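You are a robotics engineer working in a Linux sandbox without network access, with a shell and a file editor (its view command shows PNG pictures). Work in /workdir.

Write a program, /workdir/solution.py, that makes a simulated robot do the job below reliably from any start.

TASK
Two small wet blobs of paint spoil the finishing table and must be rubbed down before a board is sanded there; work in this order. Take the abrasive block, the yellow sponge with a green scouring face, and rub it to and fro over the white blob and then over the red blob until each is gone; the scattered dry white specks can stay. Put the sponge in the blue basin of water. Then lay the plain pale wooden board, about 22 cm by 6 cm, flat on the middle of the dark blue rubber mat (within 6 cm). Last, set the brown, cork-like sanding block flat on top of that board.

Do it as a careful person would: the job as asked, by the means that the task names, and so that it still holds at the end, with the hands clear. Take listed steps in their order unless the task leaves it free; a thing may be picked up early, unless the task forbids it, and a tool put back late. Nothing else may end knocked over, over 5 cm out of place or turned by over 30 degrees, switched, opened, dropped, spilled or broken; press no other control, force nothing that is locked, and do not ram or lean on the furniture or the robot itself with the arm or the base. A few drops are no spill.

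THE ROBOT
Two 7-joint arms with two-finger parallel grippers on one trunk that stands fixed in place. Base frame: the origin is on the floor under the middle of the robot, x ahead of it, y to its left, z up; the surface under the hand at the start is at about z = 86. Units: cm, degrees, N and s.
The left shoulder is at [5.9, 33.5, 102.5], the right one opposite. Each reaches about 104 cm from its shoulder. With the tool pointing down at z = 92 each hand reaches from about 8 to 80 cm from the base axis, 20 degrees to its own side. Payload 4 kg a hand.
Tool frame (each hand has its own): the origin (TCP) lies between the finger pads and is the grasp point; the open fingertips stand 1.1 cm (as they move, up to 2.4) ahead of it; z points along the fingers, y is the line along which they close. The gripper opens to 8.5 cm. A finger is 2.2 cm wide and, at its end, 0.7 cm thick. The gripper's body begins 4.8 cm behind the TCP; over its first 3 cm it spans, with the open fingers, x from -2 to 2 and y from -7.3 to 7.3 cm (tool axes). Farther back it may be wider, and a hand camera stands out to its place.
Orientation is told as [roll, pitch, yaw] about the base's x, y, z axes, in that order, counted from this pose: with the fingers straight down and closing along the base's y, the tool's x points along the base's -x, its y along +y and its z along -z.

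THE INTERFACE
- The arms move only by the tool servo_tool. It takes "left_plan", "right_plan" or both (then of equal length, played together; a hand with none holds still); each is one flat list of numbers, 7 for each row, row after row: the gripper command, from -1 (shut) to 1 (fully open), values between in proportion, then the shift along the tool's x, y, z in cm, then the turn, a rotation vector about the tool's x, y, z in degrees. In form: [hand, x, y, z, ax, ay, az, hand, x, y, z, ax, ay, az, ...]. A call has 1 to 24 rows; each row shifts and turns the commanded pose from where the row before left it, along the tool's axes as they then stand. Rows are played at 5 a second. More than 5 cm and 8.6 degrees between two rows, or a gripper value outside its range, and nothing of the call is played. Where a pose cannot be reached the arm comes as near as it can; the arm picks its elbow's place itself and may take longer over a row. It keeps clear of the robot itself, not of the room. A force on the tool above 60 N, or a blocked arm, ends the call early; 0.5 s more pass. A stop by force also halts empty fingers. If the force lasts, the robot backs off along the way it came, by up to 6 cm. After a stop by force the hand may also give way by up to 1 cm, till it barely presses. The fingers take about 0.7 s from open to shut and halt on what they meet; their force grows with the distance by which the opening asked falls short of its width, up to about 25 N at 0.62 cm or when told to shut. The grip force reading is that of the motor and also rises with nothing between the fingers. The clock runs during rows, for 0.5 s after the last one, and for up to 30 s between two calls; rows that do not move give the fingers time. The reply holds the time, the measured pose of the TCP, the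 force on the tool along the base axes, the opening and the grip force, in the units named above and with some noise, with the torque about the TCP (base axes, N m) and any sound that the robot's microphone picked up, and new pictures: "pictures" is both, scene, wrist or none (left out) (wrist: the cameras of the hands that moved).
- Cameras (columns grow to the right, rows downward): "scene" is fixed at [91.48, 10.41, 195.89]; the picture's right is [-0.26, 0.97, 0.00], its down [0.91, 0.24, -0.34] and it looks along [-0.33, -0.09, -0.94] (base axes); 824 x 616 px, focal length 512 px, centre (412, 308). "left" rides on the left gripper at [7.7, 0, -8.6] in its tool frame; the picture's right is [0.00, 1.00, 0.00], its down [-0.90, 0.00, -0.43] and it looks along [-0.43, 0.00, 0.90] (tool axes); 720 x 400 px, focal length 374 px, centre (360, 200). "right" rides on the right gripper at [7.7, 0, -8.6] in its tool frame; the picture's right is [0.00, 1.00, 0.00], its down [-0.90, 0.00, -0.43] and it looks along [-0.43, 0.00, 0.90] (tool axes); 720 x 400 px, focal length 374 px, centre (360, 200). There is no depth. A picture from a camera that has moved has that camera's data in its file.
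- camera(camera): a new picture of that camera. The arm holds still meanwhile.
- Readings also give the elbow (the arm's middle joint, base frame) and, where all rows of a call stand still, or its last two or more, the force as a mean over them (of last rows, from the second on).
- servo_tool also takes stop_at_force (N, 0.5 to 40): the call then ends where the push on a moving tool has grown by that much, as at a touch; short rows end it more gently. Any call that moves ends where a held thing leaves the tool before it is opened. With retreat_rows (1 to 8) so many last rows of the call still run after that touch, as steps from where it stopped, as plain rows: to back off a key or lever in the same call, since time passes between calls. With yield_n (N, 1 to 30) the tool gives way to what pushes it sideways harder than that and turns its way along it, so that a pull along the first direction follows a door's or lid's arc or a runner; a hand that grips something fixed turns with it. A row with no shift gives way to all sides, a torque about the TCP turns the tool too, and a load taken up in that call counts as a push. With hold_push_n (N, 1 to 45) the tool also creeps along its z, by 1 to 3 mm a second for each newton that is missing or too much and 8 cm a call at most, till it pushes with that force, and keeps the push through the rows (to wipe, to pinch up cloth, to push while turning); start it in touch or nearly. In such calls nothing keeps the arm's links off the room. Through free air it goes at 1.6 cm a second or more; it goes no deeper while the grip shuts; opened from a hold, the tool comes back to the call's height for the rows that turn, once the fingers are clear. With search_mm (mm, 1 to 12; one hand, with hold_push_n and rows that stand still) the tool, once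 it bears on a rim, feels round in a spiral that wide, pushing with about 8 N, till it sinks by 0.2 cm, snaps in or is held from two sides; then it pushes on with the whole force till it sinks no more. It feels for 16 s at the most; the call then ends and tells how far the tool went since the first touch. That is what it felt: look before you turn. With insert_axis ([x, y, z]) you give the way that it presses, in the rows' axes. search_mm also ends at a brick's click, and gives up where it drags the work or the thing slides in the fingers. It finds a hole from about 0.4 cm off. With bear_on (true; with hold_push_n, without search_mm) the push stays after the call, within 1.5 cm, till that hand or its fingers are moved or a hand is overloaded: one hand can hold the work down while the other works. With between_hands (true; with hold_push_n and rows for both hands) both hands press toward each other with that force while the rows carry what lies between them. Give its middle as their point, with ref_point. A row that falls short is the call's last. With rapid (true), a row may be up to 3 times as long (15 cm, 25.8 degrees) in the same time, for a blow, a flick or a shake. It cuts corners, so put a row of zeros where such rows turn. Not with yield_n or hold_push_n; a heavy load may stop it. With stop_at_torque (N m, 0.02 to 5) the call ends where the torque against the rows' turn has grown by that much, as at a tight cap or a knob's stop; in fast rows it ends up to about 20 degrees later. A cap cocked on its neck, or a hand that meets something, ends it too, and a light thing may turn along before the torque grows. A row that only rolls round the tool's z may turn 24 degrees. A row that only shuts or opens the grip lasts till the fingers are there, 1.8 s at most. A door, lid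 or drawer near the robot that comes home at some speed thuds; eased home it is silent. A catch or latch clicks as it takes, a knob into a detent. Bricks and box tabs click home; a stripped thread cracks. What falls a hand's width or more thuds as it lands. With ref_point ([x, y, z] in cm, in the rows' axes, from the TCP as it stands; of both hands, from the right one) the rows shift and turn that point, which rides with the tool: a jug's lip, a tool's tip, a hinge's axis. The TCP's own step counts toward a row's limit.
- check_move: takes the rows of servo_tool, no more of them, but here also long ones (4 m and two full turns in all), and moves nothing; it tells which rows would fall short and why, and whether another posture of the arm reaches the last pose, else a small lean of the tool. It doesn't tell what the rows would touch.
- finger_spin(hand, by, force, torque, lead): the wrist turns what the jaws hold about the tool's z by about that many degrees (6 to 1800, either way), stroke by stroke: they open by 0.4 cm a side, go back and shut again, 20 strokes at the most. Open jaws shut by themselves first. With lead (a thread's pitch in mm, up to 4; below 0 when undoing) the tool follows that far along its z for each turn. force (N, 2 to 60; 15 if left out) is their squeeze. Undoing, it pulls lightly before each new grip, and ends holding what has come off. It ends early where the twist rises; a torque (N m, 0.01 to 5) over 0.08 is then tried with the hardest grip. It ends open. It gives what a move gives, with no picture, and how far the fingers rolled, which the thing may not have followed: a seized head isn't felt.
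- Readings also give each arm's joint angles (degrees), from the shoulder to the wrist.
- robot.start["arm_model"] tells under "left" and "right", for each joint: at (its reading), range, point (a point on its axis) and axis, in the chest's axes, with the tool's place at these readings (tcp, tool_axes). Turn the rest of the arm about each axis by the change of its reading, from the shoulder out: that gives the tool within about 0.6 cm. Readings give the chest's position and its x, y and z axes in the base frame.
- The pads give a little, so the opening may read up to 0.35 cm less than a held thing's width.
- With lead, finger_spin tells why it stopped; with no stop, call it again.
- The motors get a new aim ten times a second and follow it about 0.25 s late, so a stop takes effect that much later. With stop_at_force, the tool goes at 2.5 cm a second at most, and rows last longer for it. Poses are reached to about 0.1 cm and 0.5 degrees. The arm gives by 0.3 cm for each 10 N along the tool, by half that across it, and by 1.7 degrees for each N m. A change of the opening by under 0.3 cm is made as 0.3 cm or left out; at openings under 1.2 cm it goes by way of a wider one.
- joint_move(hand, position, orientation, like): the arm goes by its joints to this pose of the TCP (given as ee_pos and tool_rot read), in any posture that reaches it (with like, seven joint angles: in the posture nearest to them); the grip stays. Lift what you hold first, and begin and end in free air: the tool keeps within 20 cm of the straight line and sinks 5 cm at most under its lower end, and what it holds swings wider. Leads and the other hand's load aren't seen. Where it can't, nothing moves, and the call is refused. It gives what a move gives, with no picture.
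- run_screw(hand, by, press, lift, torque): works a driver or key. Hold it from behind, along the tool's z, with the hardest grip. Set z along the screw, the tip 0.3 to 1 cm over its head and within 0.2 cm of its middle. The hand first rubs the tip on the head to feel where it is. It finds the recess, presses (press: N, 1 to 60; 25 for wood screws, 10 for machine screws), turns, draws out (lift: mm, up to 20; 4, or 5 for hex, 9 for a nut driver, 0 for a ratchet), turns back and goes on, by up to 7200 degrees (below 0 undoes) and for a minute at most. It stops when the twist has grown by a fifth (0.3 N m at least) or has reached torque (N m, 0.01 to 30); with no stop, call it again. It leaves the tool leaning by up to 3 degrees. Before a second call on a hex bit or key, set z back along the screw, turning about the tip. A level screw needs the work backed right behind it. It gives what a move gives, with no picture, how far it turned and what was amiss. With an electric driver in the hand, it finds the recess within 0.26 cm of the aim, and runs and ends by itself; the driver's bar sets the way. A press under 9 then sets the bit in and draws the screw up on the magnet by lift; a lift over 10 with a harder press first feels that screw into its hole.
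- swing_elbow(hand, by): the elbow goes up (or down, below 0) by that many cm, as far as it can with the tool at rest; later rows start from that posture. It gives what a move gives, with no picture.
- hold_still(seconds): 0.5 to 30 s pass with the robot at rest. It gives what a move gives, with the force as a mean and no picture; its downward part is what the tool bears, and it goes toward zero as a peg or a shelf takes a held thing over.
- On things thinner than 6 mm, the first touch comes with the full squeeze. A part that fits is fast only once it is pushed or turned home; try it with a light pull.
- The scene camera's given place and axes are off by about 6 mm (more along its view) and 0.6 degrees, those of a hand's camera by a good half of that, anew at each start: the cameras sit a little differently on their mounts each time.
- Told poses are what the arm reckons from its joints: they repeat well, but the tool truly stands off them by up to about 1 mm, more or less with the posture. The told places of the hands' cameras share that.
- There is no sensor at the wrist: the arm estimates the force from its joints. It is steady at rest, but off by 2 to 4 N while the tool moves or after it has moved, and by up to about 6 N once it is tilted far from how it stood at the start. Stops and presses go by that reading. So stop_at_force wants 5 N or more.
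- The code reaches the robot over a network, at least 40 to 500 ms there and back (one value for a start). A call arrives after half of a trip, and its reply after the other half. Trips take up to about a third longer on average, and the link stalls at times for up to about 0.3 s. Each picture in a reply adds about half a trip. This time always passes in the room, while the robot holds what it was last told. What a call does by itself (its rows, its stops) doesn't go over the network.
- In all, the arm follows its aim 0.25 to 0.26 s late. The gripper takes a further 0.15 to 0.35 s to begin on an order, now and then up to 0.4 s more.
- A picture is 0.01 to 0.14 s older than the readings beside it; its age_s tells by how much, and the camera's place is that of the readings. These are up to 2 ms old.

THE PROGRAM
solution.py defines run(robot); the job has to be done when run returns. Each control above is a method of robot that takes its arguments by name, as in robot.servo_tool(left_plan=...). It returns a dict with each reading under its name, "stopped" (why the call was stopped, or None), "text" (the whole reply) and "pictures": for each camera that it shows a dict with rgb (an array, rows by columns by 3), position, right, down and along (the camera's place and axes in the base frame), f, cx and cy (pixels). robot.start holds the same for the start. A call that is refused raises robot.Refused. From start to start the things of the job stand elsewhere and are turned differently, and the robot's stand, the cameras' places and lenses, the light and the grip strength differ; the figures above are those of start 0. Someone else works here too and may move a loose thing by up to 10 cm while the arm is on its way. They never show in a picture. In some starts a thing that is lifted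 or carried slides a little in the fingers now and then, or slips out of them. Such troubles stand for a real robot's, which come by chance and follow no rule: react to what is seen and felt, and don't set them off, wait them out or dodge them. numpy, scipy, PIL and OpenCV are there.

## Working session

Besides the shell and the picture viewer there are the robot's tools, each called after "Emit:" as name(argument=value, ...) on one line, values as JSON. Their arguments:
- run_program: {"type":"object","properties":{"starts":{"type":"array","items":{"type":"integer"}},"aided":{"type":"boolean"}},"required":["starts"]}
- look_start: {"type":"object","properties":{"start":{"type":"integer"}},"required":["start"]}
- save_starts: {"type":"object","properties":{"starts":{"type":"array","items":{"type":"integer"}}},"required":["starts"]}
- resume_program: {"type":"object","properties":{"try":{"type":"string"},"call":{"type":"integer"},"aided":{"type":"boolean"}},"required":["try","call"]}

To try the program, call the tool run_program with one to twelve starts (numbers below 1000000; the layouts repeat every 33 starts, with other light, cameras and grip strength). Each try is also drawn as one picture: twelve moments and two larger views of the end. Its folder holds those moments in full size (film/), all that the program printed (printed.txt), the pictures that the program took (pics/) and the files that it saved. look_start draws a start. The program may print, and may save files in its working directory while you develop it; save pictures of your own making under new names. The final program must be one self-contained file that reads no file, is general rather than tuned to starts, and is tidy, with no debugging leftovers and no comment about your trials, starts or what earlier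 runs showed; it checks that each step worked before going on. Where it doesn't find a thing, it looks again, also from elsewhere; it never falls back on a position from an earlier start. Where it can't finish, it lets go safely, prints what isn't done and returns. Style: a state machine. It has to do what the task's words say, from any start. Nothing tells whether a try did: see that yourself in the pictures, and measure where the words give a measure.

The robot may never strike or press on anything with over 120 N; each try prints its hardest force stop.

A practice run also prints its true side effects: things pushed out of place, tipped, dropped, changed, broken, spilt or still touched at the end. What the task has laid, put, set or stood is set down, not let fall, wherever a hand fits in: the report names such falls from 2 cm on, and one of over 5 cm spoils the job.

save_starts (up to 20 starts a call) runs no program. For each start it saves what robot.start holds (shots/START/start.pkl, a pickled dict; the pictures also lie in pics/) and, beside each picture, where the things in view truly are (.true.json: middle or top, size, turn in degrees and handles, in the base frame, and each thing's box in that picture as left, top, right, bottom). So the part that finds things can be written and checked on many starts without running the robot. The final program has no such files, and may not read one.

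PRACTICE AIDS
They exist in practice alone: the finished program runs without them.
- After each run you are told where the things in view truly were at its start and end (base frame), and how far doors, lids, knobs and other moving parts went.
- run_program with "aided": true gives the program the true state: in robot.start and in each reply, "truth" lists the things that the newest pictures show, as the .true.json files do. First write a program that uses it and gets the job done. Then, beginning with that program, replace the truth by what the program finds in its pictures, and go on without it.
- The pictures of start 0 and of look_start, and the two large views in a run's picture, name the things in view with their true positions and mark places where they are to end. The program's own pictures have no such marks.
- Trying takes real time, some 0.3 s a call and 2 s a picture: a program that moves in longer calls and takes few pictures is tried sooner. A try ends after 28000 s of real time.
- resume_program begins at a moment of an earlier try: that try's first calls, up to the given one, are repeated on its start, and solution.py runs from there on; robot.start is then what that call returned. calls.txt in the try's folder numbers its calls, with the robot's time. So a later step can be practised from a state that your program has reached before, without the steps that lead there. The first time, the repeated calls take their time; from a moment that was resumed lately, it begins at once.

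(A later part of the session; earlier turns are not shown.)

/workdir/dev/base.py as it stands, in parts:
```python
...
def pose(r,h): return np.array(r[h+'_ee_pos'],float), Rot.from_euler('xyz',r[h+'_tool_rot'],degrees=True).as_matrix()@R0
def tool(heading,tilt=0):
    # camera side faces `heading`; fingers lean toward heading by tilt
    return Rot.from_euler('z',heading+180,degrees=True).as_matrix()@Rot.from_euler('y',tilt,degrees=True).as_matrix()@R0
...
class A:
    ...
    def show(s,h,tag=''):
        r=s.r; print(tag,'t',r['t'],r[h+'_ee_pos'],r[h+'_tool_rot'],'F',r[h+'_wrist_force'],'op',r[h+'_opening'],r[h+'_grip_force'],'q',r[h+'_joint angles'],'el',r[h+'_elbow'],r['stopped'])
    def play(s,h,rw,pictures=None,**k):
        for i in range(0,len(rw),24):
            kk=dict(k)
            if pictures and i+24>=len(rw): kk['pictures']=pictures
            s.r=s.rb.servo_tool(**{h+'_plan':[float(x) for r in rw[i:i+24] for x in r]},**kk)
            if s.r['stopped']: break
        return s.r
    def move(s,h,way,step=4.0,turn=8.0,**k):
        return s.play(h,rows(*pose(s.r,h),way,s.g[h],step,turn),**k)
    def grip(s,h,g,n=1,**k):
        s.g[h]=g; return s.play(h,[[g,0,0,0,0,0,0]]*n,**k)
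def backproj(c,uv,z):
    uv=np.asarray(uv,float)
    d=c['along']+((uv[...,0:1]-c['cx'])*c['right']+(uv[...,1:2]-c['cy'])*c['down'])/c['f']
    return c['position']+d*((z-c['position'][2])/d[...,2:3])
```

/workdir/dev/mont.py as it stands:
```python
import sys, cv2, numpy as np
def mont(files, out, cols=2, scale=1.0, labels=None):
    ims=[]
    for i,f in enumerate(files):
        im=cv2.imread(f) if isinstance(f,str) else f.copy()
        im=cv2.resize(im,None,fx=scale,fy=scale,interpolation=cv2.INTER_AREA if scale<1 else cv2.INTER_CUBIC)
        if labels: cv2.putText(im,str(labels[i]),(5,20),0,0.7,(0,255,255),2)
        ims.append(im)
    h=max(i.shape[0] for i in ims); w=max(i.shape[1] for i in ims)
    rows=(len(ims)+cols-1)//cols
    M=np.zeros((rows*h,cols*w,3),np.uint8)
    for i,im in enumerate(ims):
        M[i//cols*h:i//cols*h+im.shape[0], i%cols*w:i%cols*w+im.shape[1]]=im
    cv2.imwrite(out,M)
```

View /workdir/view/a.png

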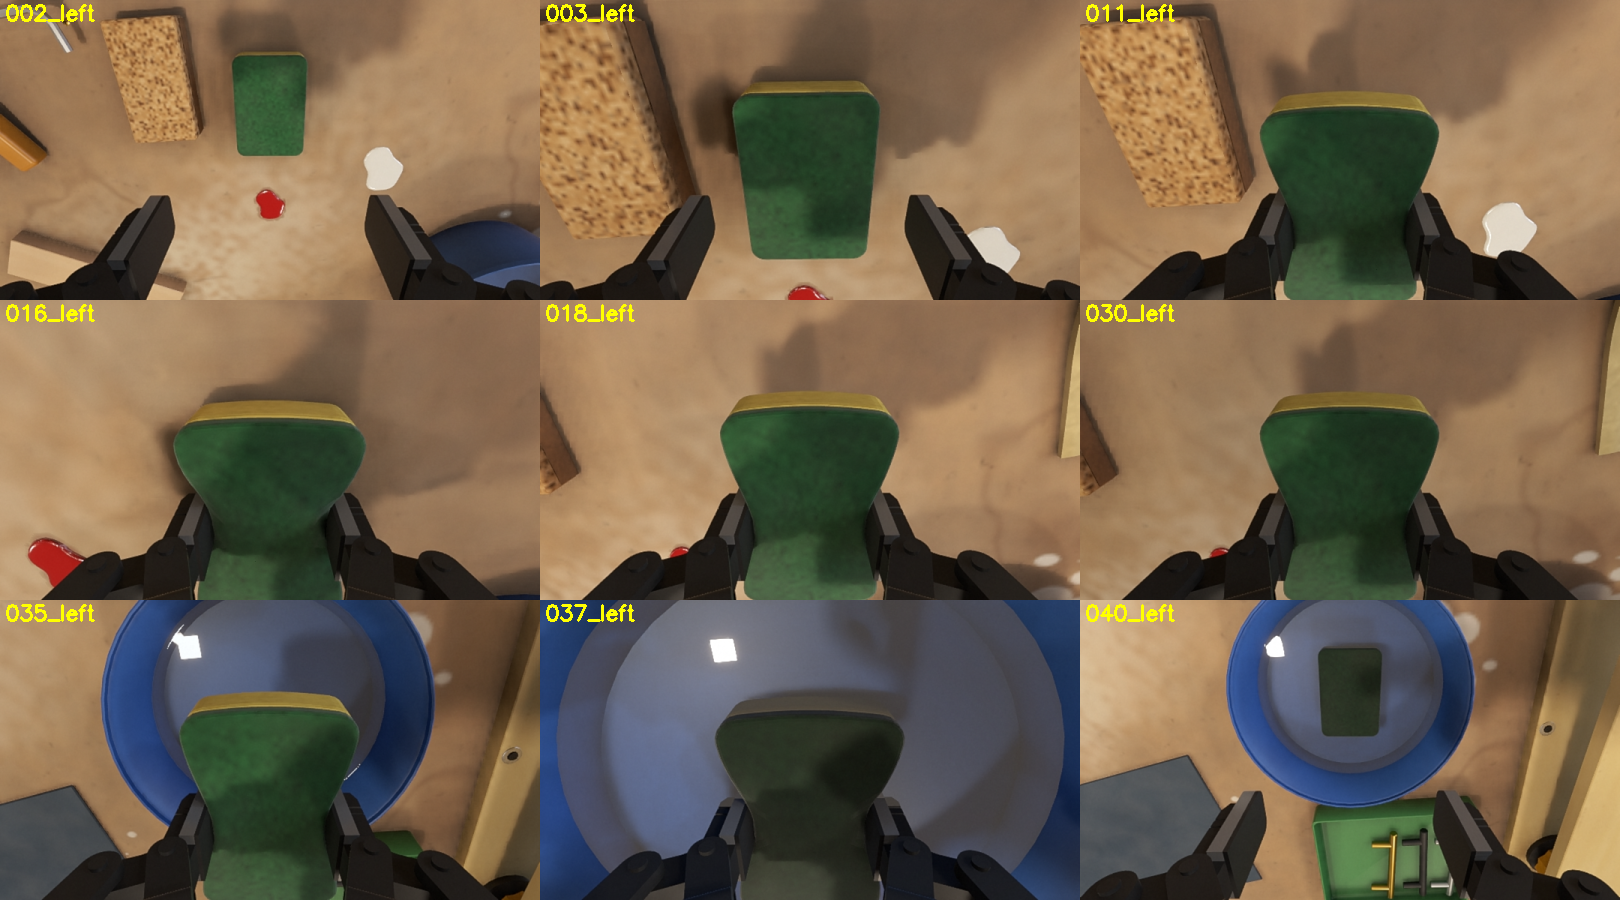

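View /workdir/view/b.png

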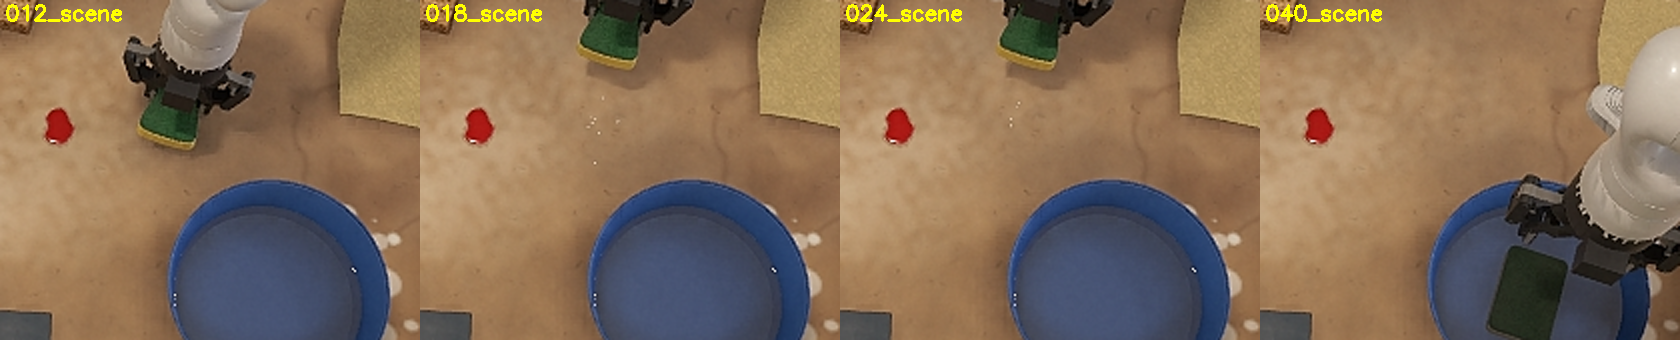

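```bash
cd /workdir; cat > dev/e2.py <<'E'
def run(robot):
    a=A(robot)
    h='left'
    sp=np.array([37.1,2.9]); 
    c=robot.start['pictures']['scene']
    W=backproj(c,[479,291],86); Rd=backproj(c,[419,293],86)
    R=tool(176,0)
    a.move('right',[([35,-40,117],tool(180))])
    a.move(h,[([*sp,96],R)])
    r=a.move(h,[([*sp,88.4],R)],step=1); a.show(h,'down')
    r=a.grip(h,4.0/8.5*2-1); a.show(h,'grip')
    a.move(h,[([*sp,95],R)],step=2); a.show(h,'lift')
    for nm,P in (('white',W),('red',Rd)):
        look=([P[0]+7,P[1],100],R)
        r=a.move(h,[look],pictures='wrist'); cv2.imwrite(f'{nm}_0.png',r['pictures'][h]['rgb'][...,::-1])
        for k,n in enumerate((0,1,1,1,3,3,3)):
            a.move(h,[([P[0],P[1],90.5],R)])
            r=a.move(h,[([P[0],P[1],87.5],R)],step=0.3,stop_at_force=6); a.show(h,'touch')
            if n:
                rw=[[a.g[h],s*1.5,0,0,0,0,0] for s in ([1,1,-1,-1,-1,-1,1,1]*n)]
                r=a.play(h,rw,hold_push_n=8); a.show(h,'rub')
            p,_=pose(a.r,h)
            r=a.move(h,[(p+[0,0,4],R),look],pictures='wrist'); cv2.imwrite(f'{nm}_{k+1}.png',r['pictures'][h]['rgb'][...,::-1])
    a.move(h,[([35,35,115],R)])
    h='right'
    # board at (59.8,-21.8) yaw 60
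    b=np.array([59.8,-21.8]); R=tool(60,50)
    a.move(h,[([55,-30,110],tool(90,0))]); a.show(h,'w1')
    a.move(h,[([*b,100],R)],pictures='both'); a.show(h,'w2')
    a.move(h,[([*b,90],R)],step=2,pictures='both'); a.show(h,'w3')
    a.move(h,[([*b,86.5],R)],step=.3,stop_at_force=6); a.show(h,'touch')
    p,_=pose(a.r,h)
    a.move(h,[(p+[0,0,.4],R)],step=.3); a.show(h,'back')
    a.grip(h,-1,pictures='both'); a.show(h,'grip')
    a.move(h,[([*b,93],R)],step=1.5,pictures='both'); a.show(h,'lift')
    R=tool(15,50)
    a.move(h,[([87,-11.5,92],R)],step=2,turn=4,pictures='both'); a.show(h,'over')
    a.move(h,[([87,-11.5,87],R)],step=.3,stop_at_force=6,pictures='both'); a.show(h,'touch')
    a.grip(h,1); a.show(h,'rel')
    a.move(h,[([83,-12.6,100],R)],step=1.5,pictures='both'); a.show(h,'up')
    a.move(h,[([60,-20,105],tool(15,20))],pictures='both'); a.show(h,'back')
E
cat dev/base.py dev/e2.py > solution.py
```

```text
(no output)
```

Emit:
run_program(starts=[0], aided=true)

```text
start 0: the program ran to its end; ended at 200 s after 74 calls; force stops 0; side effects: grout sponge is still touched; picture: runs/005_start0/film.png
truly, at the start (base frame, cm): grout sponge middle [37.1, 2.9, 87.6]; water basin middle [63.9, 28.3, 90.0], turned -4.0 degrees; maple offcut middle [59.8, -21.8, 86.9], turned -120.0 degrees; sanding mat middle [87.0, -11.5, 86.2], turned 102.0 degrees; sanding block middle [34.2, -7.4, 87.5], turned 0.0 degrees; caulking gun trigger middle [37.5, -30.4, 87.8], turned to -0.0 degrees (shut 0.0, open 20.0); tack cloth middle [31.8, 39.6, 86.3], its own corners [[39.0, 48.6, 86.4], [23.4, 46.9, 86.3], [24.8, 31.2, 86.3], [40.4, 32.9, 86.4]], 100% lying open; caulking gun middle [36.3, -36.3, 88.1], turned 10.0 degrees
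truly, at the end (base frame, cm): grout sponge middle [34.9, 34.9, 113.6]; water basin middle [63.9, 28.3, 90.0], turned -4.0 degrees; maple offcut middle [87.0, -11.3, 87.3], turned -164.0 degrees; sanding mat middle [87.0, -11.5, 86.2], turned 102.0 degrees; sanding block middle [34.2, -7.4, 87.5], turned 0.0 degrees; tack cloth middle [31.8, 39.6, 86.3], its own corners [[39.0, 48.6, 86.4], [23.4, 46.9, 86.3], [24.8, 31.2, 86.3], [40.4, 32.9, 86.4]], 100% lying open; caulking gun trigger middle [37.5, -30.4, 87.8], turned to -0.0 degrees (shut 0.0, open 20.0); caulking gun middle [36.3, -36.3, 88.1], turned 10.0 degrees; spray bottle middle [95.0, -45.0, 99.5], turned 180.0 degrees
truly, parts that move: caulking gun trigger turns from 0 (shut) to 20 (open) degrees: -0 at the start, -0 to -0 on the way, -0 at the end; spray bottle trigger turns from 0 (shut) to 20 (open) degrees: -0 at the start, -0 to -0 on the way, -0 at the end
 along as the tool got
rub t 154.9 [49.59, 0.86, 88.25] [-0.2, -0.5, -4.1] F [2.4, -1.0, 6.4] op 4.2 8.6 q [15.2, 45.8, -39.5, 79.7, 30.5, 64.8, 125.1] el [35.0, 25.79, 132.11] None
w1 t 164.5 [55.06, -29.98, 109.96] [0.1, 0.1, -90.1] F [0.3, 0.6, -3.4] op 8.52 0.0 q [153.9, -30.5, 129.5, 66.1, 23.0, 92.9, 71.1] el [25.49, -40.8, 139.02] None
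w2 t 167.1 [59.75, -21.83, 100.07] [0.1, 50.1, -119.9] F [1.7, 0.7, -2.2] op 8.52 0.0 q [124.0, -42.6, 114.0, 105.0, -12.6, 30.4, 75.6] el [22.89, -55.41, 133.91] None
w3 t 169.9 [59.7, -21.76, 89.89] [0.1, 50.1, -119.8] F [1.1, 1.5, -1.8] op 8.52 0.0 q [127.4, -54.6, 118.9, 110.6, -6.5, 17.3, 79.9] el [27.79, -59.09, 127.29] None
touch t 173.4 [59.81, -21.89, 87.68] [0.0, 49.7, -119.9] F [0.2, 1.0, -1.4] op 8.52 0.1 q [128.3, -57.1, 120.4, 110.9, -5.0, 15.1, 80.5] el [28.9, -59.6, 125.8] stopped in row 11 (right hand): the force on the tool changed by as much as was asked; the commanded pose now lies on the row's line, as far along as the tool got
back t 174.7 [59.81, -21.89, 88.04] [-0.1, 49.7, -120.0] F [0.3, 1.2, -2.0] op 8.52 0.0 q [128.2, -56.7, 120.2, 110.8, -5.1, 15.6, 80.2] el [28.69, -59.49, 126.0] None
grip t 176.9 [59.8, -21.95, 88.12] [0.2, 50.0, -119.9] F [2.5, 1.4, 1.3] op 6.4 24.6 q [127.9, -56.9, 119.9, 111.0, -5.1, 15.2, 80.4] el [28.59, -59.71, 125.9] None
lift t 179.2 [59.75, -21.73, 93.0] [0.0, 50.0, -120.1] F [1.3, 1.6, -3.0] op 6.4 24.9 q [126.4, -51.1, 116.7, 109.4, -6.7, 20.7, 76.6] el [26.42, -58.19, 129.38] None
over t 187.1 [87.05, -11.5, 91.8] [-0.5, 49.7, -165.6] F [2.3, -0.3, -2.8] op 6.4 24.3 q [164.2, -76.4, 98.5, 70.4, 111.9, 50.5, -53.3] el [45.51, -42.91, 112.99] None
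touch t 191.6 [87.06, -11.57, 88.52] [-0.2, 50.0, -164.8] F [2.5, 1.8, -1.0] op 6.4 24.0 q [163.8, -79.1, 100.0, 71.8, 115.9, 48.5, -55.8] el [45.9, -43.29, 111.09] stopped in row 15 (right hand): the force on the tool changed by as much as was asked; the commanded pose now lies on the row's line, as far along as the tool got
rel t 193.7 [87.06, -11.57, 88.52] [-0.2, 49.9, -164.8] F [2.7, 1.9, -1.2] op 8.52 0.1 q [163.8, -79.1, 100.0, 71.8, 115.9, 48.5, -55.8] el [45.9, -43.29, 111.09] None
up t 196.4 [82.86, -12.54, 99.93] [0.6, 50.2, -164.6] F [2.2, 0.4, -0.8] op 8.52 0.1 q [160.1, -68.2, 94.2, 77.4, 106.4, 56.0, -53.7] el [42.91, -44.99, 118.71] None
back t 199.2 [60.04, -20.03, 105.09] [-0.2, 20.2, -165.1] F [1.6, 0.3, -1.3] op 8.52 0.0 q [147.9, -53.9, 79.7, 85.9, 68.2, 86.3, -44.9] el [34.99, -49.9, 127.82] None
```

```bash
cd /workdir; head -8 runs/005_start0/printed.txt | cut -c1-200; python3 -c "
import sys,cv2,glob; sys.path.insert(0,'dev')
from mont import mont
d='runs/005_start0/'
fs=[f'{n}_{k}' for n in ('white','red') for k in range(8)]
mont([cv2.imread(d+f+'.png')[0:170,240:480] for f in fs],'view/a.png',cols=4,scale=1.7,labels=fs)
fs=sorted(glob.glob(d+'pics/*_right.png'))[1:]
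mont(fs,'view/b.png',cols=3,scale=0.7,labels=[f[-13:] for f in fs])
"
```

```text
down t 8.5 [37.08, 2.91, 88.46] [-0.2, 0.1, -4.0] F [-0.5, 0.0, 1.1] op 8.52 0.1 q [21.9, 31.5, -32.1, 102.3, 20.3, 52.0, 121.1] el [26.41, 25.5, 138.49] None
grip t 10.5 [37.11, 2.87, 88.73] [-0.1, -0.2, -4.0] F [-0.3, -0.2, 6.3] op 4.24 9.4 q [22.0, 31.2, -32.1, 102.1, 20.4, 52.3, 121.0] el [26.2, 25.49, 138.6] None
lift t 12.4 [37.13, 2.97, 94.85] [0.1, 0.0, -3.9] F [-0.6, 0.1, 0.4] op 4.16 7.2 q [19.8, 26.5, -34.8, 96.6, 16.8, 62.2, 124.1] el [23.59, 27.38, 140.29] None
touch t 18.9 [45.3, 14.18, 88.85] [0.1, 0.0, -3.9] F [-1.0, -0.1, 2.1] op 4.2 8.8 q [4.3, 31.2, -31.1, 101.4, 19.7, 52.9, 140.1] el [27.5, 31.99, 138.59] stopped in row 9 (left hand): the force on the
touch t 25.1 [45.35, 14.08, 88.86] [-0.1, 0.2, -4.0] F [-1.0, 0.4, 4.2] op 4.2 8.2 q [3.5, 31.7, -32.3, 101.1, 20.3, 53.2, 139.7] el [27.8, 32.31, 138.52] stopped in row 9 (left hand): the force on th
rub t 27.7 [45.53, 14.1, 88.61] [-0.1, -0.7, -4.1] F [2.6, -0.9, 6.3] op 4.2 8.5 q [3.3, 31.7, -32.6, 101.8, 21.3, 52.0, 138.9] el [27.79, 32.39, 138.5] None
touch t 34.0 [45.33, 14.11, 88.84] [-0.2, -0.1, -4.1] F [-0.3, -0.7, 3.0] op 4.2 8.8 q [2.4, 31.9, -33.9, 101.3, 21.4, 53.1, 138.7] el [28.01, 32.7, 138.39] stopped in row 9 (left hand): the force on 
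rub t 36.5 [45.62, 14.06, 88.6] [0.0, -0.2, -3.9] F [3.8, -0.4, 7.4] op 4.2 9.0 q [2.5, 32.5, -34.1, 101.0, 22.2, 53.2, 138.0] el [28.29, 32.7, 138.08] None
```

View /workdir/view/a.png

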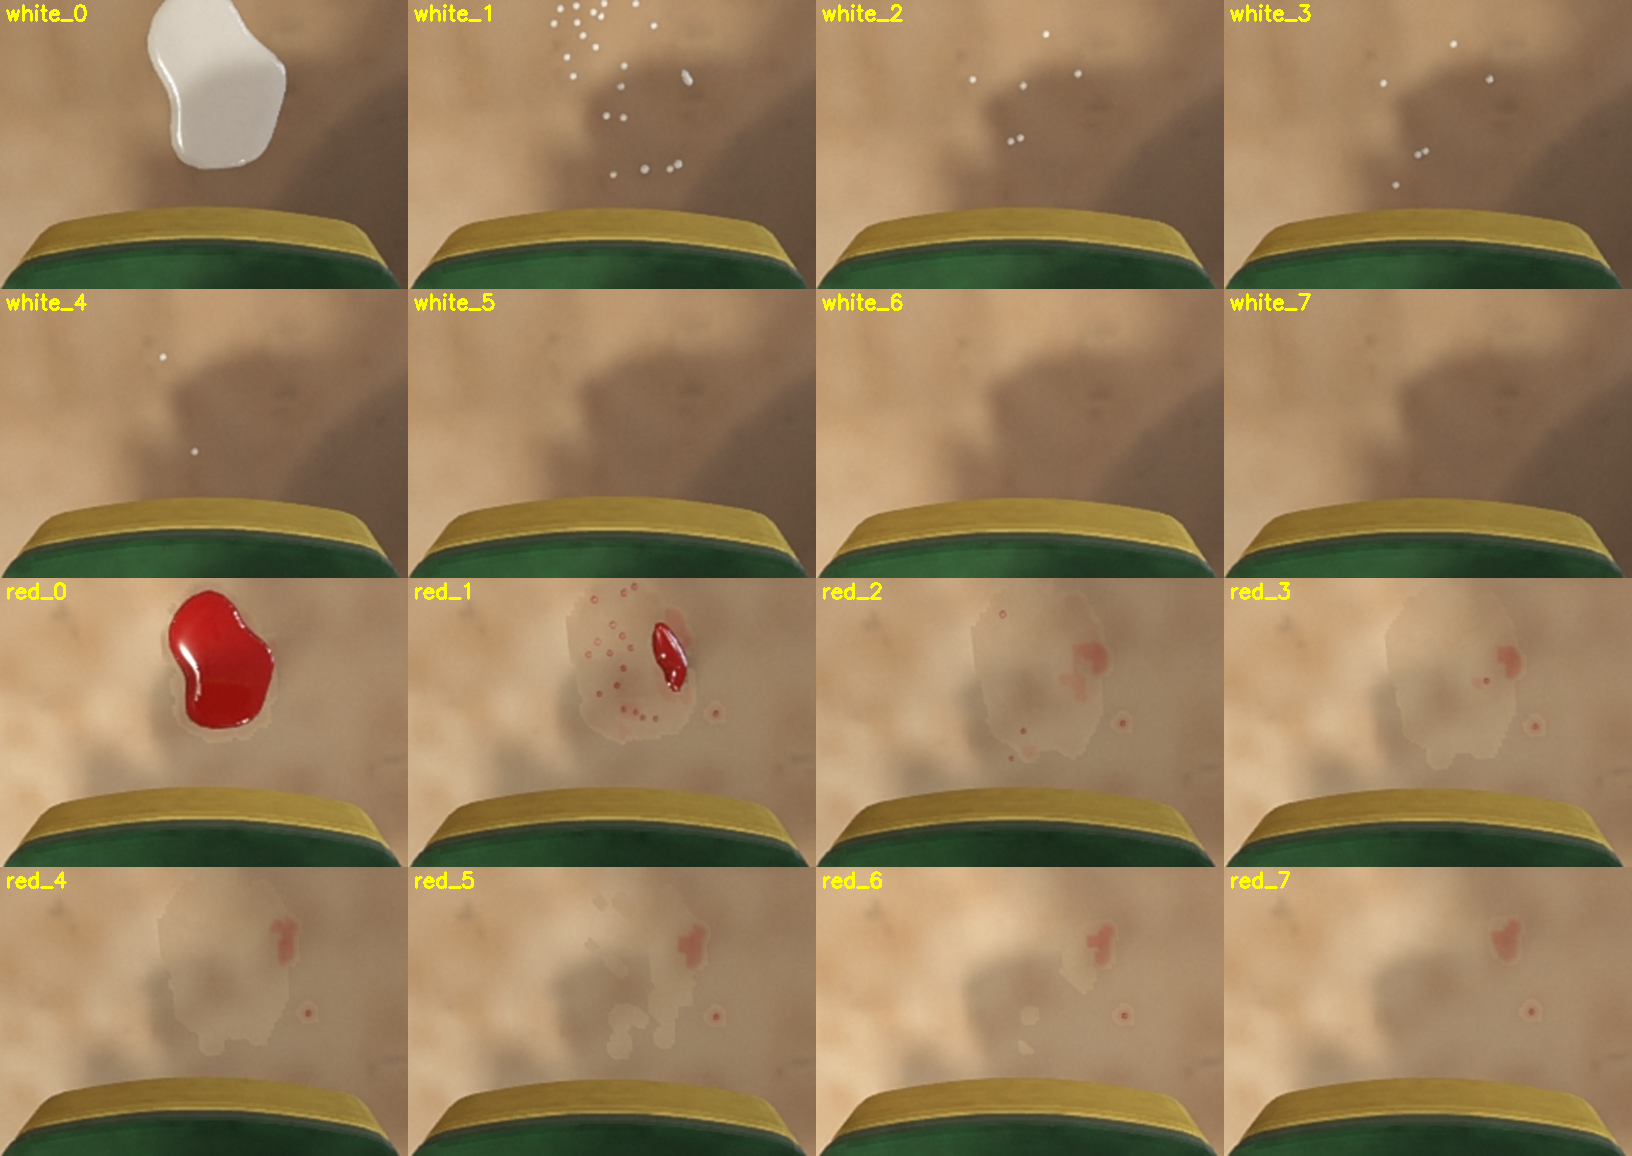

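View /workdir/view/b.png

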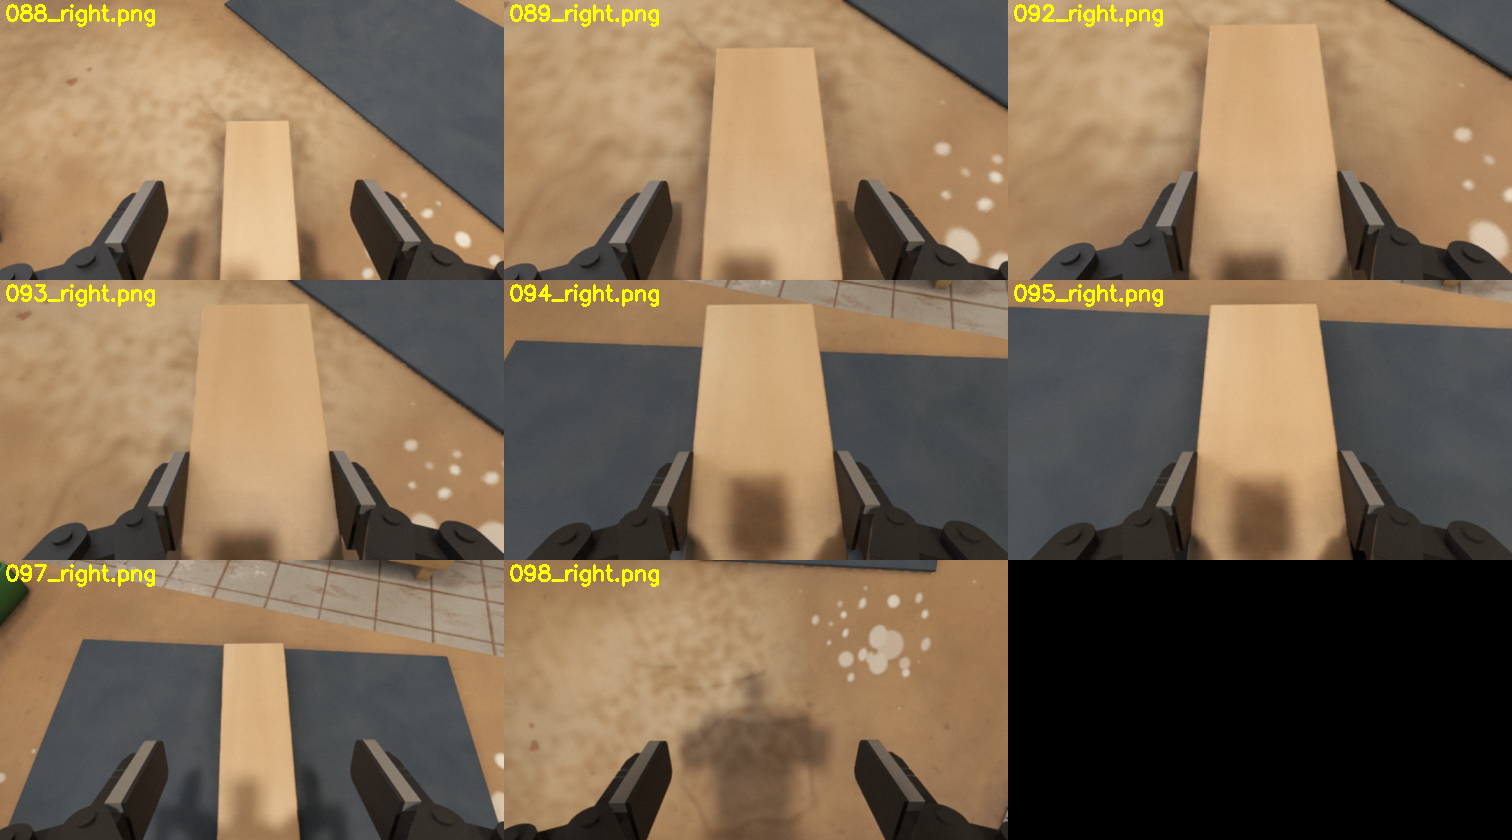

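```bash
cd /workdir; cat > dev/e3.py <<'E'
def run(robot):
    a=A(robot)
    h='left'
    sp=np.array([37.1,2.9]); 
    W=np.array([45.24,14.18]); Rd=np.array([49.27,0.92])
    R=tool(176,0)
    a.move('right',[([35,-40,117],tool(180))])
    a.move(h,[([*sp,96],R)])
    r=a.move(h,[([*sp,88.4],R)],step=1); a.show(h,'down')
    r=a.grip(h,4.4/8.5*2-1); a.show(h,'grip')
    a.move(h,[([*sp,95],R)],step=2); a.show(h,'lift')
    for nm,P in (('white',W),('red',Rd)):
        look=([P[0]+2,P[1]+10,98],R)
        r=a.move(h,[look],pictures='wrist'); cv2.imwrite(f'{nm}_0.png',r['pictures'][h]['rgb'][...,::-1])
        for k,F in enumerate((8,8,12,12)):
            a.move(h,[([P[0],P[1],90.5],R)])
            r=a.move(h,[([P[0],P[1],87.5],R)],step=0.3,stop_at_force=6); a.show(h,'touch')
            pts=[(3,0),(-3,0),(3,1.8),(-3,1.8),(3,1.8),(-3,0),(3,-1.8),(-3,-1.8),(3,-1.8),(-3,0),(0,0)]
            rw=[];q=np.zeros(2)
            for t in pts:
                d=np.array(t)-q; n=int(np.ceil(np.hypot(*d)/1.6)); rw+=[[a.g[h],*(d/n),0,0,0,0]]*n; q=np.array(t)
            r=a.play(h,rw,hold_push_n=F); a.show(h,'rub')
            p,_=pose(a.r,h)
            r=a.move(h,[(p+[0,0,4],R),look],pictures='wrist'); cv2.imwrite(f'{nm}_{k+1}.png',r['pictures'][h]['rgb'][...,::-1])
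    B=[63.9,28.3]
    a.move(h,[([45,20,103],R),([*B,103],R)])
    r=a.move(h,[([*B,91],R)],step=2)
    r=a.move(h,[([*B,88],R)],step=.4,stop_at_force=6); a.show(h,'basin')
    a.grip(h,0.8); a.show(h,'rel')
    a.move(h,[([*B,110],R)],step=2,pictures='both'); a.show(h,'up')
    a.move(h,[([44,7,105],R)],pictures='both'); a.show(h,'up')
E
cat dev/base.py dev/e3.py > solution.py
```

```text
(no output)
```

Emit:
run_program(starts=[0], aided=true)

```text
start 0: the program ran to its end; ended at 174 s after 53 calls; force stops 0; side effects: none; picture: runs/006_start0/film.png
truly, at the start (base frame, cm): grout sponge middle [37.1, 2.9, 87.6]; water basin middle [63.9, 28.3, 90.0], turned -4.0 degrees; maple offcut middle [59.8, -21.8, 86.9], turned -120.0 degrees; sanding mat middle [87.0, -11.5, 86.2], turned 102.0 degrees; sanding block middle [34.2, -7.4, 87.5], turned 0.0 degrees; caulking gun trigger middle [37.5, -30.4, 87.8], turned to -0.0 degrees (shut 0.0, open 20.0); tack cloth middle [31.8, 39.6, 86.3], its own corners [[39.0, 48.6, 86.4], [23.4, 46.9, 86.3], [24.8, 31.2, 86.3], [40.4, 32.9, 86.4]], 100% lying open; caulking gun middle [36.3, -36.3, 88.1], turned 10.0 degrees
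truly, at the end (base frame, cm): grout sponge middle [64.0, 28.3, 88.0]; water basin middle [63.9, 28.3, 90.0], turned -4.0 degrees; maple offcut middle [59.8, -21.8, 86.9], turned -120.0 degrees; sanding mat middle [87.0, -11.5, 86.2], turned 102.0 degrees; sanding block middle [34.2, -7.4, 87.5], turned 0.0 degrees; caulking gun middle [36.3, -36.3, 88.1], turned 10.0 degrees; caulking gun trigger middle [37.5, -30.4, 87.8], turned to -0.0 degrees (shut 0.0, open 20.0); nozzle cap middle [34.9, -59.9, 88.8], turned 10.0 degrees; tack cloth middle [31.8, 39.6, 86.3], its own corners [[39.0, 48.6, 86.4], [23.4, 46.9, 86.3], [24.8, 31.2, 86.3], [40.4, 32.9, 86.4]], 100% lying open
truly, parts that move: caulking gun trigger turns from 0 (shut) to 20 (open) degrees: -0 at the start, -0 to -0 on the way, -0 at the end; plinth frame turns from -1 (shut) to 1 (open) degrees: -1 at the start, -1 to -1 on the way, -1 at the end; leveling leg screw turns from -432 (shut) to 432 (open) degrees: -360 at the start, -360 to -360 on the way, -360 at the end
ce on the tool changed by as much as was asked; the commanded pose now lies on the row's line, as far along as the tool got
rub t 100.0 [49.54, 0.93, 88.18] [-0.3, -0.6, -3.7] F [4.0, -0.4, 6.2] op 4.6 7.9 q [14.7, 45.9, -40.3, 80.2, 31.2, 64.5, 124.2] el [35.12, 26.1, 132.12] None
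touch t 108.6 [49.29, 0.88, 88.4] [0.0, -0.1, -4.1] F [-1.2, 0.3, 3.9] op 4.6 7.7 q [14.8, 46.0, -40.6, 79.7, 30.9, 65.6, 124.6] el [35.08, 26.0, 132.04] stopped in row 11 (left hand): the force on the tool changed by as much as was asked; the commanded pose now lies on the row's line, as far along as the tool got
rub t 118.6 [49.57, 0.92, 88.18] [0.1, -0.2, -3.8] F [3.6, -1.6, 6.3] op 4.6 7.8 q [14.9, 46.3, -40.5, 79.4, 31.3, 65.5, 124.3] el [35.3, 25.89, 131.82] None
touch t 126.2 [49.27, 0.88, 88.37] [-0.2, -0.1, -4.1] F [-0.5, 0.3, 5.0] op 4.6 8.4 q [14.6, 46.0, -40.9, 79.9, 31.1, 65.4, 124.5] el [35.21, 26.12, 132.02] stopped in row 10 (left hand): the force on the tool changed by as much as was asked; the commanded pose now lies on the row's line, as far along as the tool got
rub t 136.1 [49.7, 0.87, 88.2] [-0.3, -0.7, -4.0] F [5.4, 0.1, 8.6] op 4.6 8.1 q [14.5, 46.2, -40.9, 79.9, 31.7, 64.8, 124.2] el [35.3, 26.1, 131.91] None
touch t 143.5 [49.32, 0.95, 88.51] [0.0, 0.1, -3.9] F [-0.1, 0.6, 2.3] op 4.6 7.8 q [14.5, 46.1, -41.1, 79.5, 31.1, 66.0, 124.4] el [35.2, 26.09, 132.0] stopped in row 9 (left hand): the force on the tool changed by as much as was asked; the commanded pose now lies on the row's line, as far along as the tool got
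rub t 153.5 [49.68, 0.9, 88.16] [0.0, -0.8, -3.9] F [4.3, -0.9, 9.7] op 4.6 8.3 q [14.7, 46.2, -40.8, 79.8, 32.0, 65.0, 123.9] el [35.32, 26.0, 131.91] None
basin t 165.3 [63.98, 28.34, 88.82] [-0.4, -0.1, -3.9] F [-2.2, -0.7, 3.4] op 4.6 7.7 q [-14.8, 51.0, -41.3, 68.6, 32.3, 71.5, 158.5] el [37.2, 42.02, 129.31] stopped in row 8 (left hand): the force on the tool changed by as much as was asked; the commanded pose now lies on the row's line, as far along as the tool got
rel t 167.1 [63.88, 28.32, 88.7] [-0.4, -0.1, -3.9] F [-0.1, 0.5, 1.1] op 7.68 0.3 q [-14.9, 50.9, -41.3, 68.9, 32.3, 71.3, 158.4] el [37.1, 42.02, 129.3] None
up t 170.2 [63.87, 28.21, 110.08] [0.0, 0.0, -3.9] F [-1.1, 0.2, -0.1] op 7.68 0.1 q [-7.5, 44.8, -42.0, 36.6, 29.3, 104.9, 167.1] el [35.0, 37.51, 132.6] None
up t 173.4 [43.91, 7.1, 104.96] [0.4, -0.1, -4.4] F [-0.5, -0.3, 0.4] op 7.68 0.1 q [5.4, 27.8, -47.4, 78.6, 20.6, 82.4, 132.1] el [25.18, 31.89, 139.9] None
```

```bash
cd /workdir; d=$(ls -d runs/*|tail -1); python3 -c "
import sys,cv2,glob; sys.path.insert(0,'dev')
from mont import mont
d='$d/'
fs=[f'{n}_{k}' for n in ('white','red') for k in range(5)]
mont([cv2.imread(d+f+'.png')[0:300,20:300] for f in fs],'view/a.png',cols=5,scale=1.3,labels=fs)
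"
```

```text
(no output)
```

View /workdir/view/a.png

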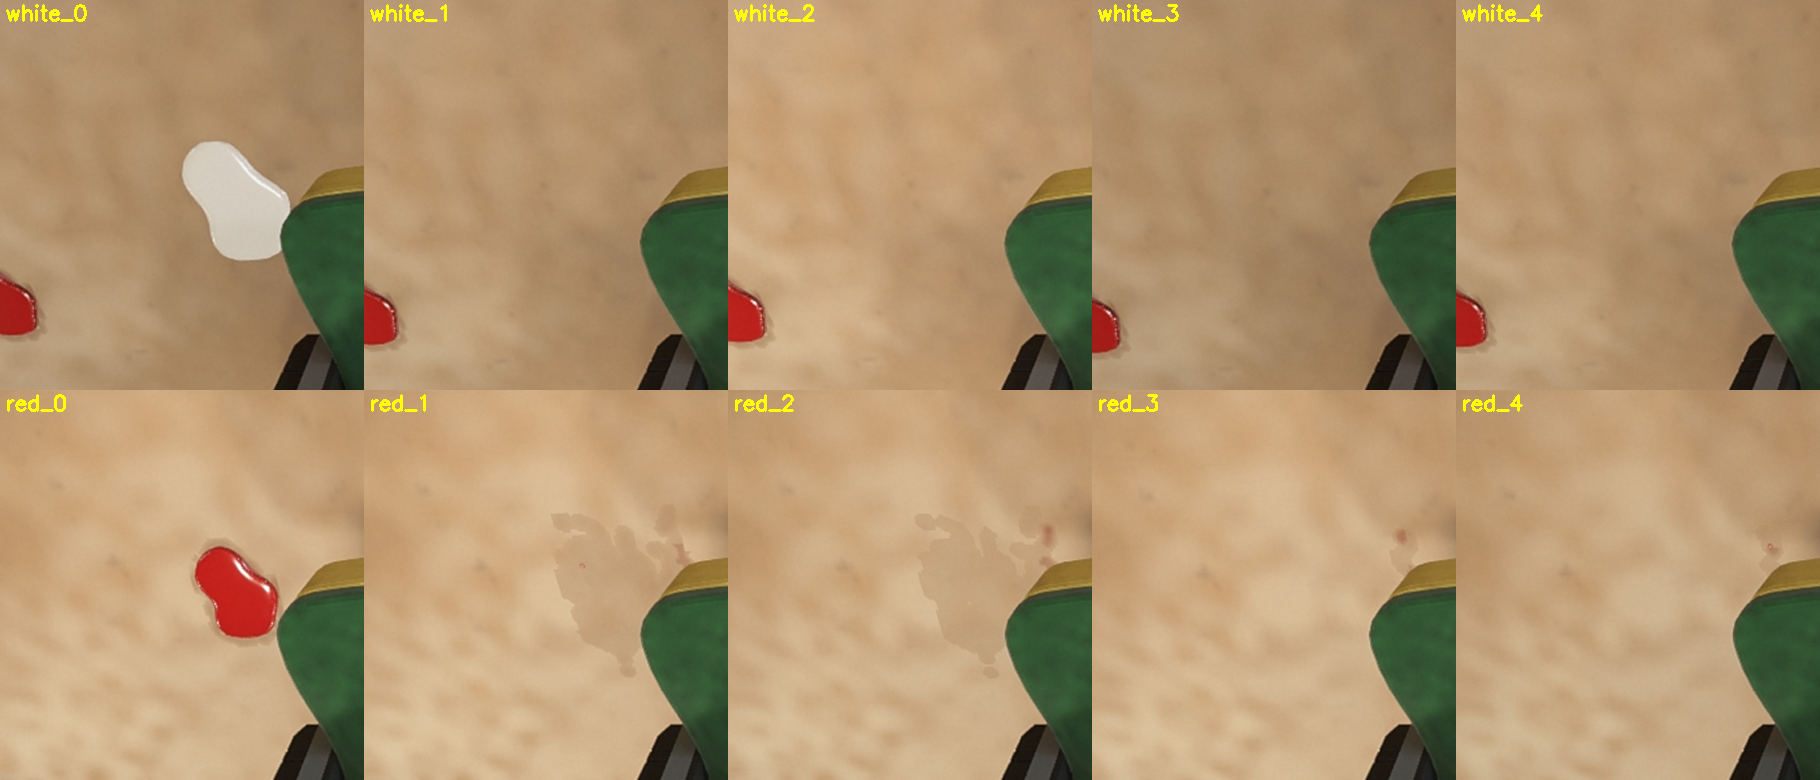

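```bash
cd /workdir; d=runs/006_start0; cut -c1-110 $d/printed.txt | head -14; f=$(ls $d/pics/*_left.png | tail -1); python3 -c "
import cv2
im=cv2.imread('$f'); cv2.imwrite('view/a.png',cv2.resize(im[:280,100:560],None,fx=2.5,fy=2.5,interpolation=cv2.INTER_CUBIC))"
```

```text
down t 8.4 [37.06, 2.84, 88.48] [-0.2, 0.1, -4.0] F [-0.3, -0.4, 0.9] op 8.52 0.0 q [21.9, 31.5, -32.1, 102.3,
grip t 11.2 [37.14, 2.84, 88.68] [-0.3, -0.4, -4.0] F [0.1, 0.6, 3.9] op 4.52 5.9 q [21.9, 31.1, -32.1, 102.4,
lift t 12.9 [37.09, 2.99, 94.83] [0.0, 0.3, -3.9] F [1.3, 0.3, 0.1] op 4.56 6.5 q [19.6, 26.6, -35.0, 96.5, 16
touch t 20.1 [45.31, 14.1, 88.69] [0.2, -0.2, -4.0] F [-1.0, 0.6, 4.1] op 4.6 7.6 q [4.9, 31.2, -30.5, 101.6, 
rub t 29.9 [45.56, 14.05, 88.22] [-0.4, -0.7, -4.1] F [4.8, -1.4, 6.7] op 4.6 7.6 q [2.7, 32.3, -33.4, 102.0, 
touch t 36.7 [45.29, 14.19, 88.49] [0.1, -0.2, -4.2] F [-1.1, 0.6, 3.5] op 4.6 7.5 q [2.1, 32.4, -34.6, 101.7,
rub t 46.6 [45.65, 14.09, 88.19] [0.0, -0.7, -3.8] F [4.6, 0.1, 7.2] op 4.6 7.5 q [0.9, 33.3, -36.7, 101.8, 24
touch t 53.5 [45.24, 14.18, 88.38] [0.2, 0.1, -3.9] F [-0.6, 0.8, 4.8] op 4.6 7.9 q [0.3, 33.5, -37.8, 101.4, 
rub t 63.4 [45.7, 14.05, 88.18] [0.0, -0.8, -3.6] F [6.5, -0.3, 9.7] op 4.6 8.1 q [-0.7, 34.2, -39.5, 101.7, 2
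touch t 70.5 [45.31, 14.05, 88.36] [0.1, -0.2, -3.6] F [-0.8, 1.4, 4.8] op 4.6 8.2 q [-1.1, 34.3, -40.4, 101.6
rub t 80.5 [45.78, 13.98, 88.17] [-0.1, -1.0, -3.8] F [5.7, -1.1, 9.8] op 4.6 8.2 q [-2.0, 34.9, -41.8, 101.6,
touch t 90.1 [49.31, 0.92, 88.45] [-0.1, -0.1, -3.6] F [-0.3, 1.4, 1.9] op 4.6 7.2 q [15.0, 45.8, -40.2, 79.7,
rub t 100.0 [49.54, 0.93, 88.18] [-0.3, -0.6, -3.7] F [4.0, -0.4, 6.2] op 4.6 7.9 q [14.7, 45.9, -40.3, 80.2, 
touch t 108.6 [49.29, 0.88, 88.4] [0.0, -0.1, -4.1] F [-1.2, 0.3, 3.9] op 4.6 7.7 q [14.8, 46.0, -40.6, 79.7, 
```

View /workdir/view/a.png

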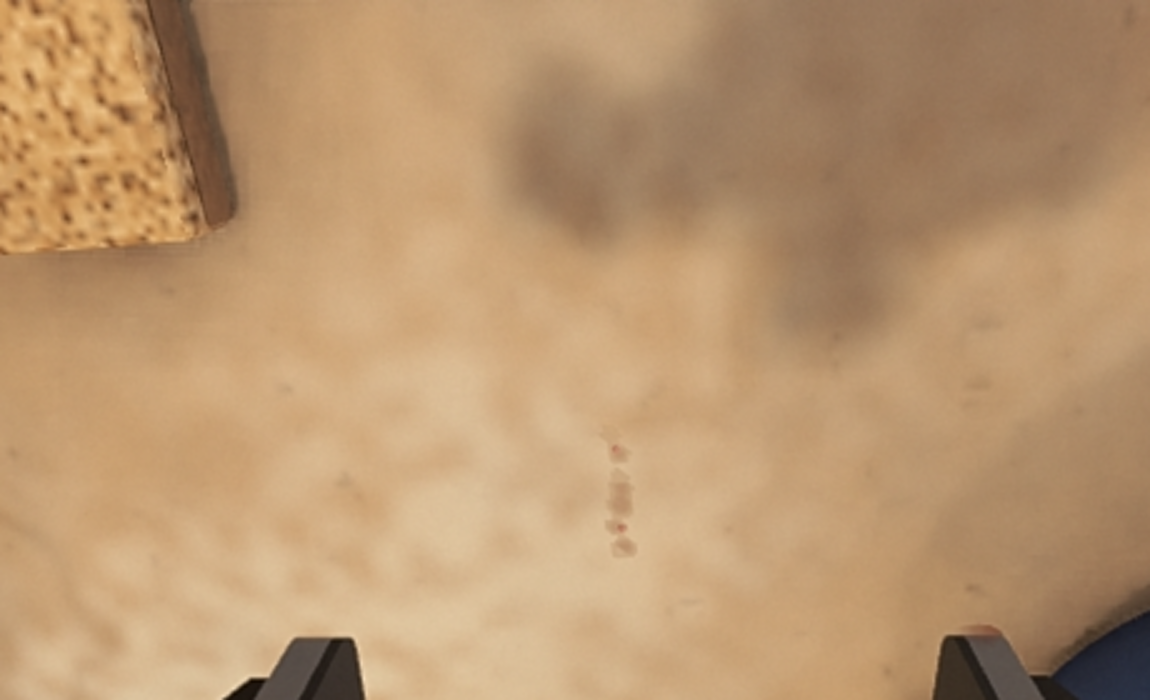

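```bash
cd /workdir; cat > dev/e4.py <<'E'
def run(robot):
    a=A(robot)
    h='left'
    sp=np.array([37.1,2.9]); 
    W=np.array([45.24,14.18]); Rd=np.array([49.27,0.92])
    R=tool(176,0)
    a.move('right',[([45,-30,110],tool(110,0)),([50,-16,92],tool(85,65))]); a.show('right')
    a.move(h,[([*sp,96],R)])
    r=a.move(h,[([*sp,89.2],R)],step=1); a.show(h,'down')
    r=a.grip(h,3.6/8.5*2-1); a.show(h,'grip')
    a.move(h,[([*sp,95],R)],step=2); a.show(h,'lift')
    for nm,P in (('white',W),('red',Rd)):
        look=([P[0]+2,P[1]+12,100],R)
        r=a.move(h,[look],pictures='wrist'); cv2.imwrite(f'{nm}_0.png',r['pictures'][h]['rgb'][...,::-1])
        for k in range(3):
            a.move(h,[([P[0],P[1],91],R)])
            if k==0:
                for z in (90.2,89.8,89.5,89.2):
                    a.move(h,[([P[0],P[1],z],R)]*3,step=0.3); a.show(h,'z%.1f'%z)
            a.move(h,[([P[0],P[1],89.1],R)]*3,step=0.5); a.show(h,'z')
            if nm=='red' and k==0: cv2.imwrite('side.png',robot.camera(camera='right')['pictures']['right']['rgb'][...,::-1])
            pts=[(3,0),(-3,0),(3,0),(-3,0),(3,1.5),(-3,1.5),(3,1.5),(-3,0),(3,-1.5),(-3,-1.5),(3,-1.5),(-3,0),(0,0)]
            rw=[];q=np.zeros(2)
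            for t in pts:
                d=np.array(t)-q; n=int(np.ceil(np.hypot(*d)/1.6)); rw+=[[a.g[h],*(d/n),0,0,0,0]]*n; q=np.array(t)
            r=a.play(h,rw); a.show(h,'rub')
            if nm=='red' and k==2: cv2.imwrite('side2.png',robot.camera(camera='right')['pictures']['right']['rgb'][...,::-1])
            p,_=pose(a.r,h)
            r=a.move(h,[(p+[0,0,4],R),look],pictures='wrist'); cv2.imwrite(f'{nm}_{k+1}.png',r['pictures'][h]['rgb'][...,::-1])
E
cat dev/base.py dev/e4.py > solution.py
```

```text
(no output)
```

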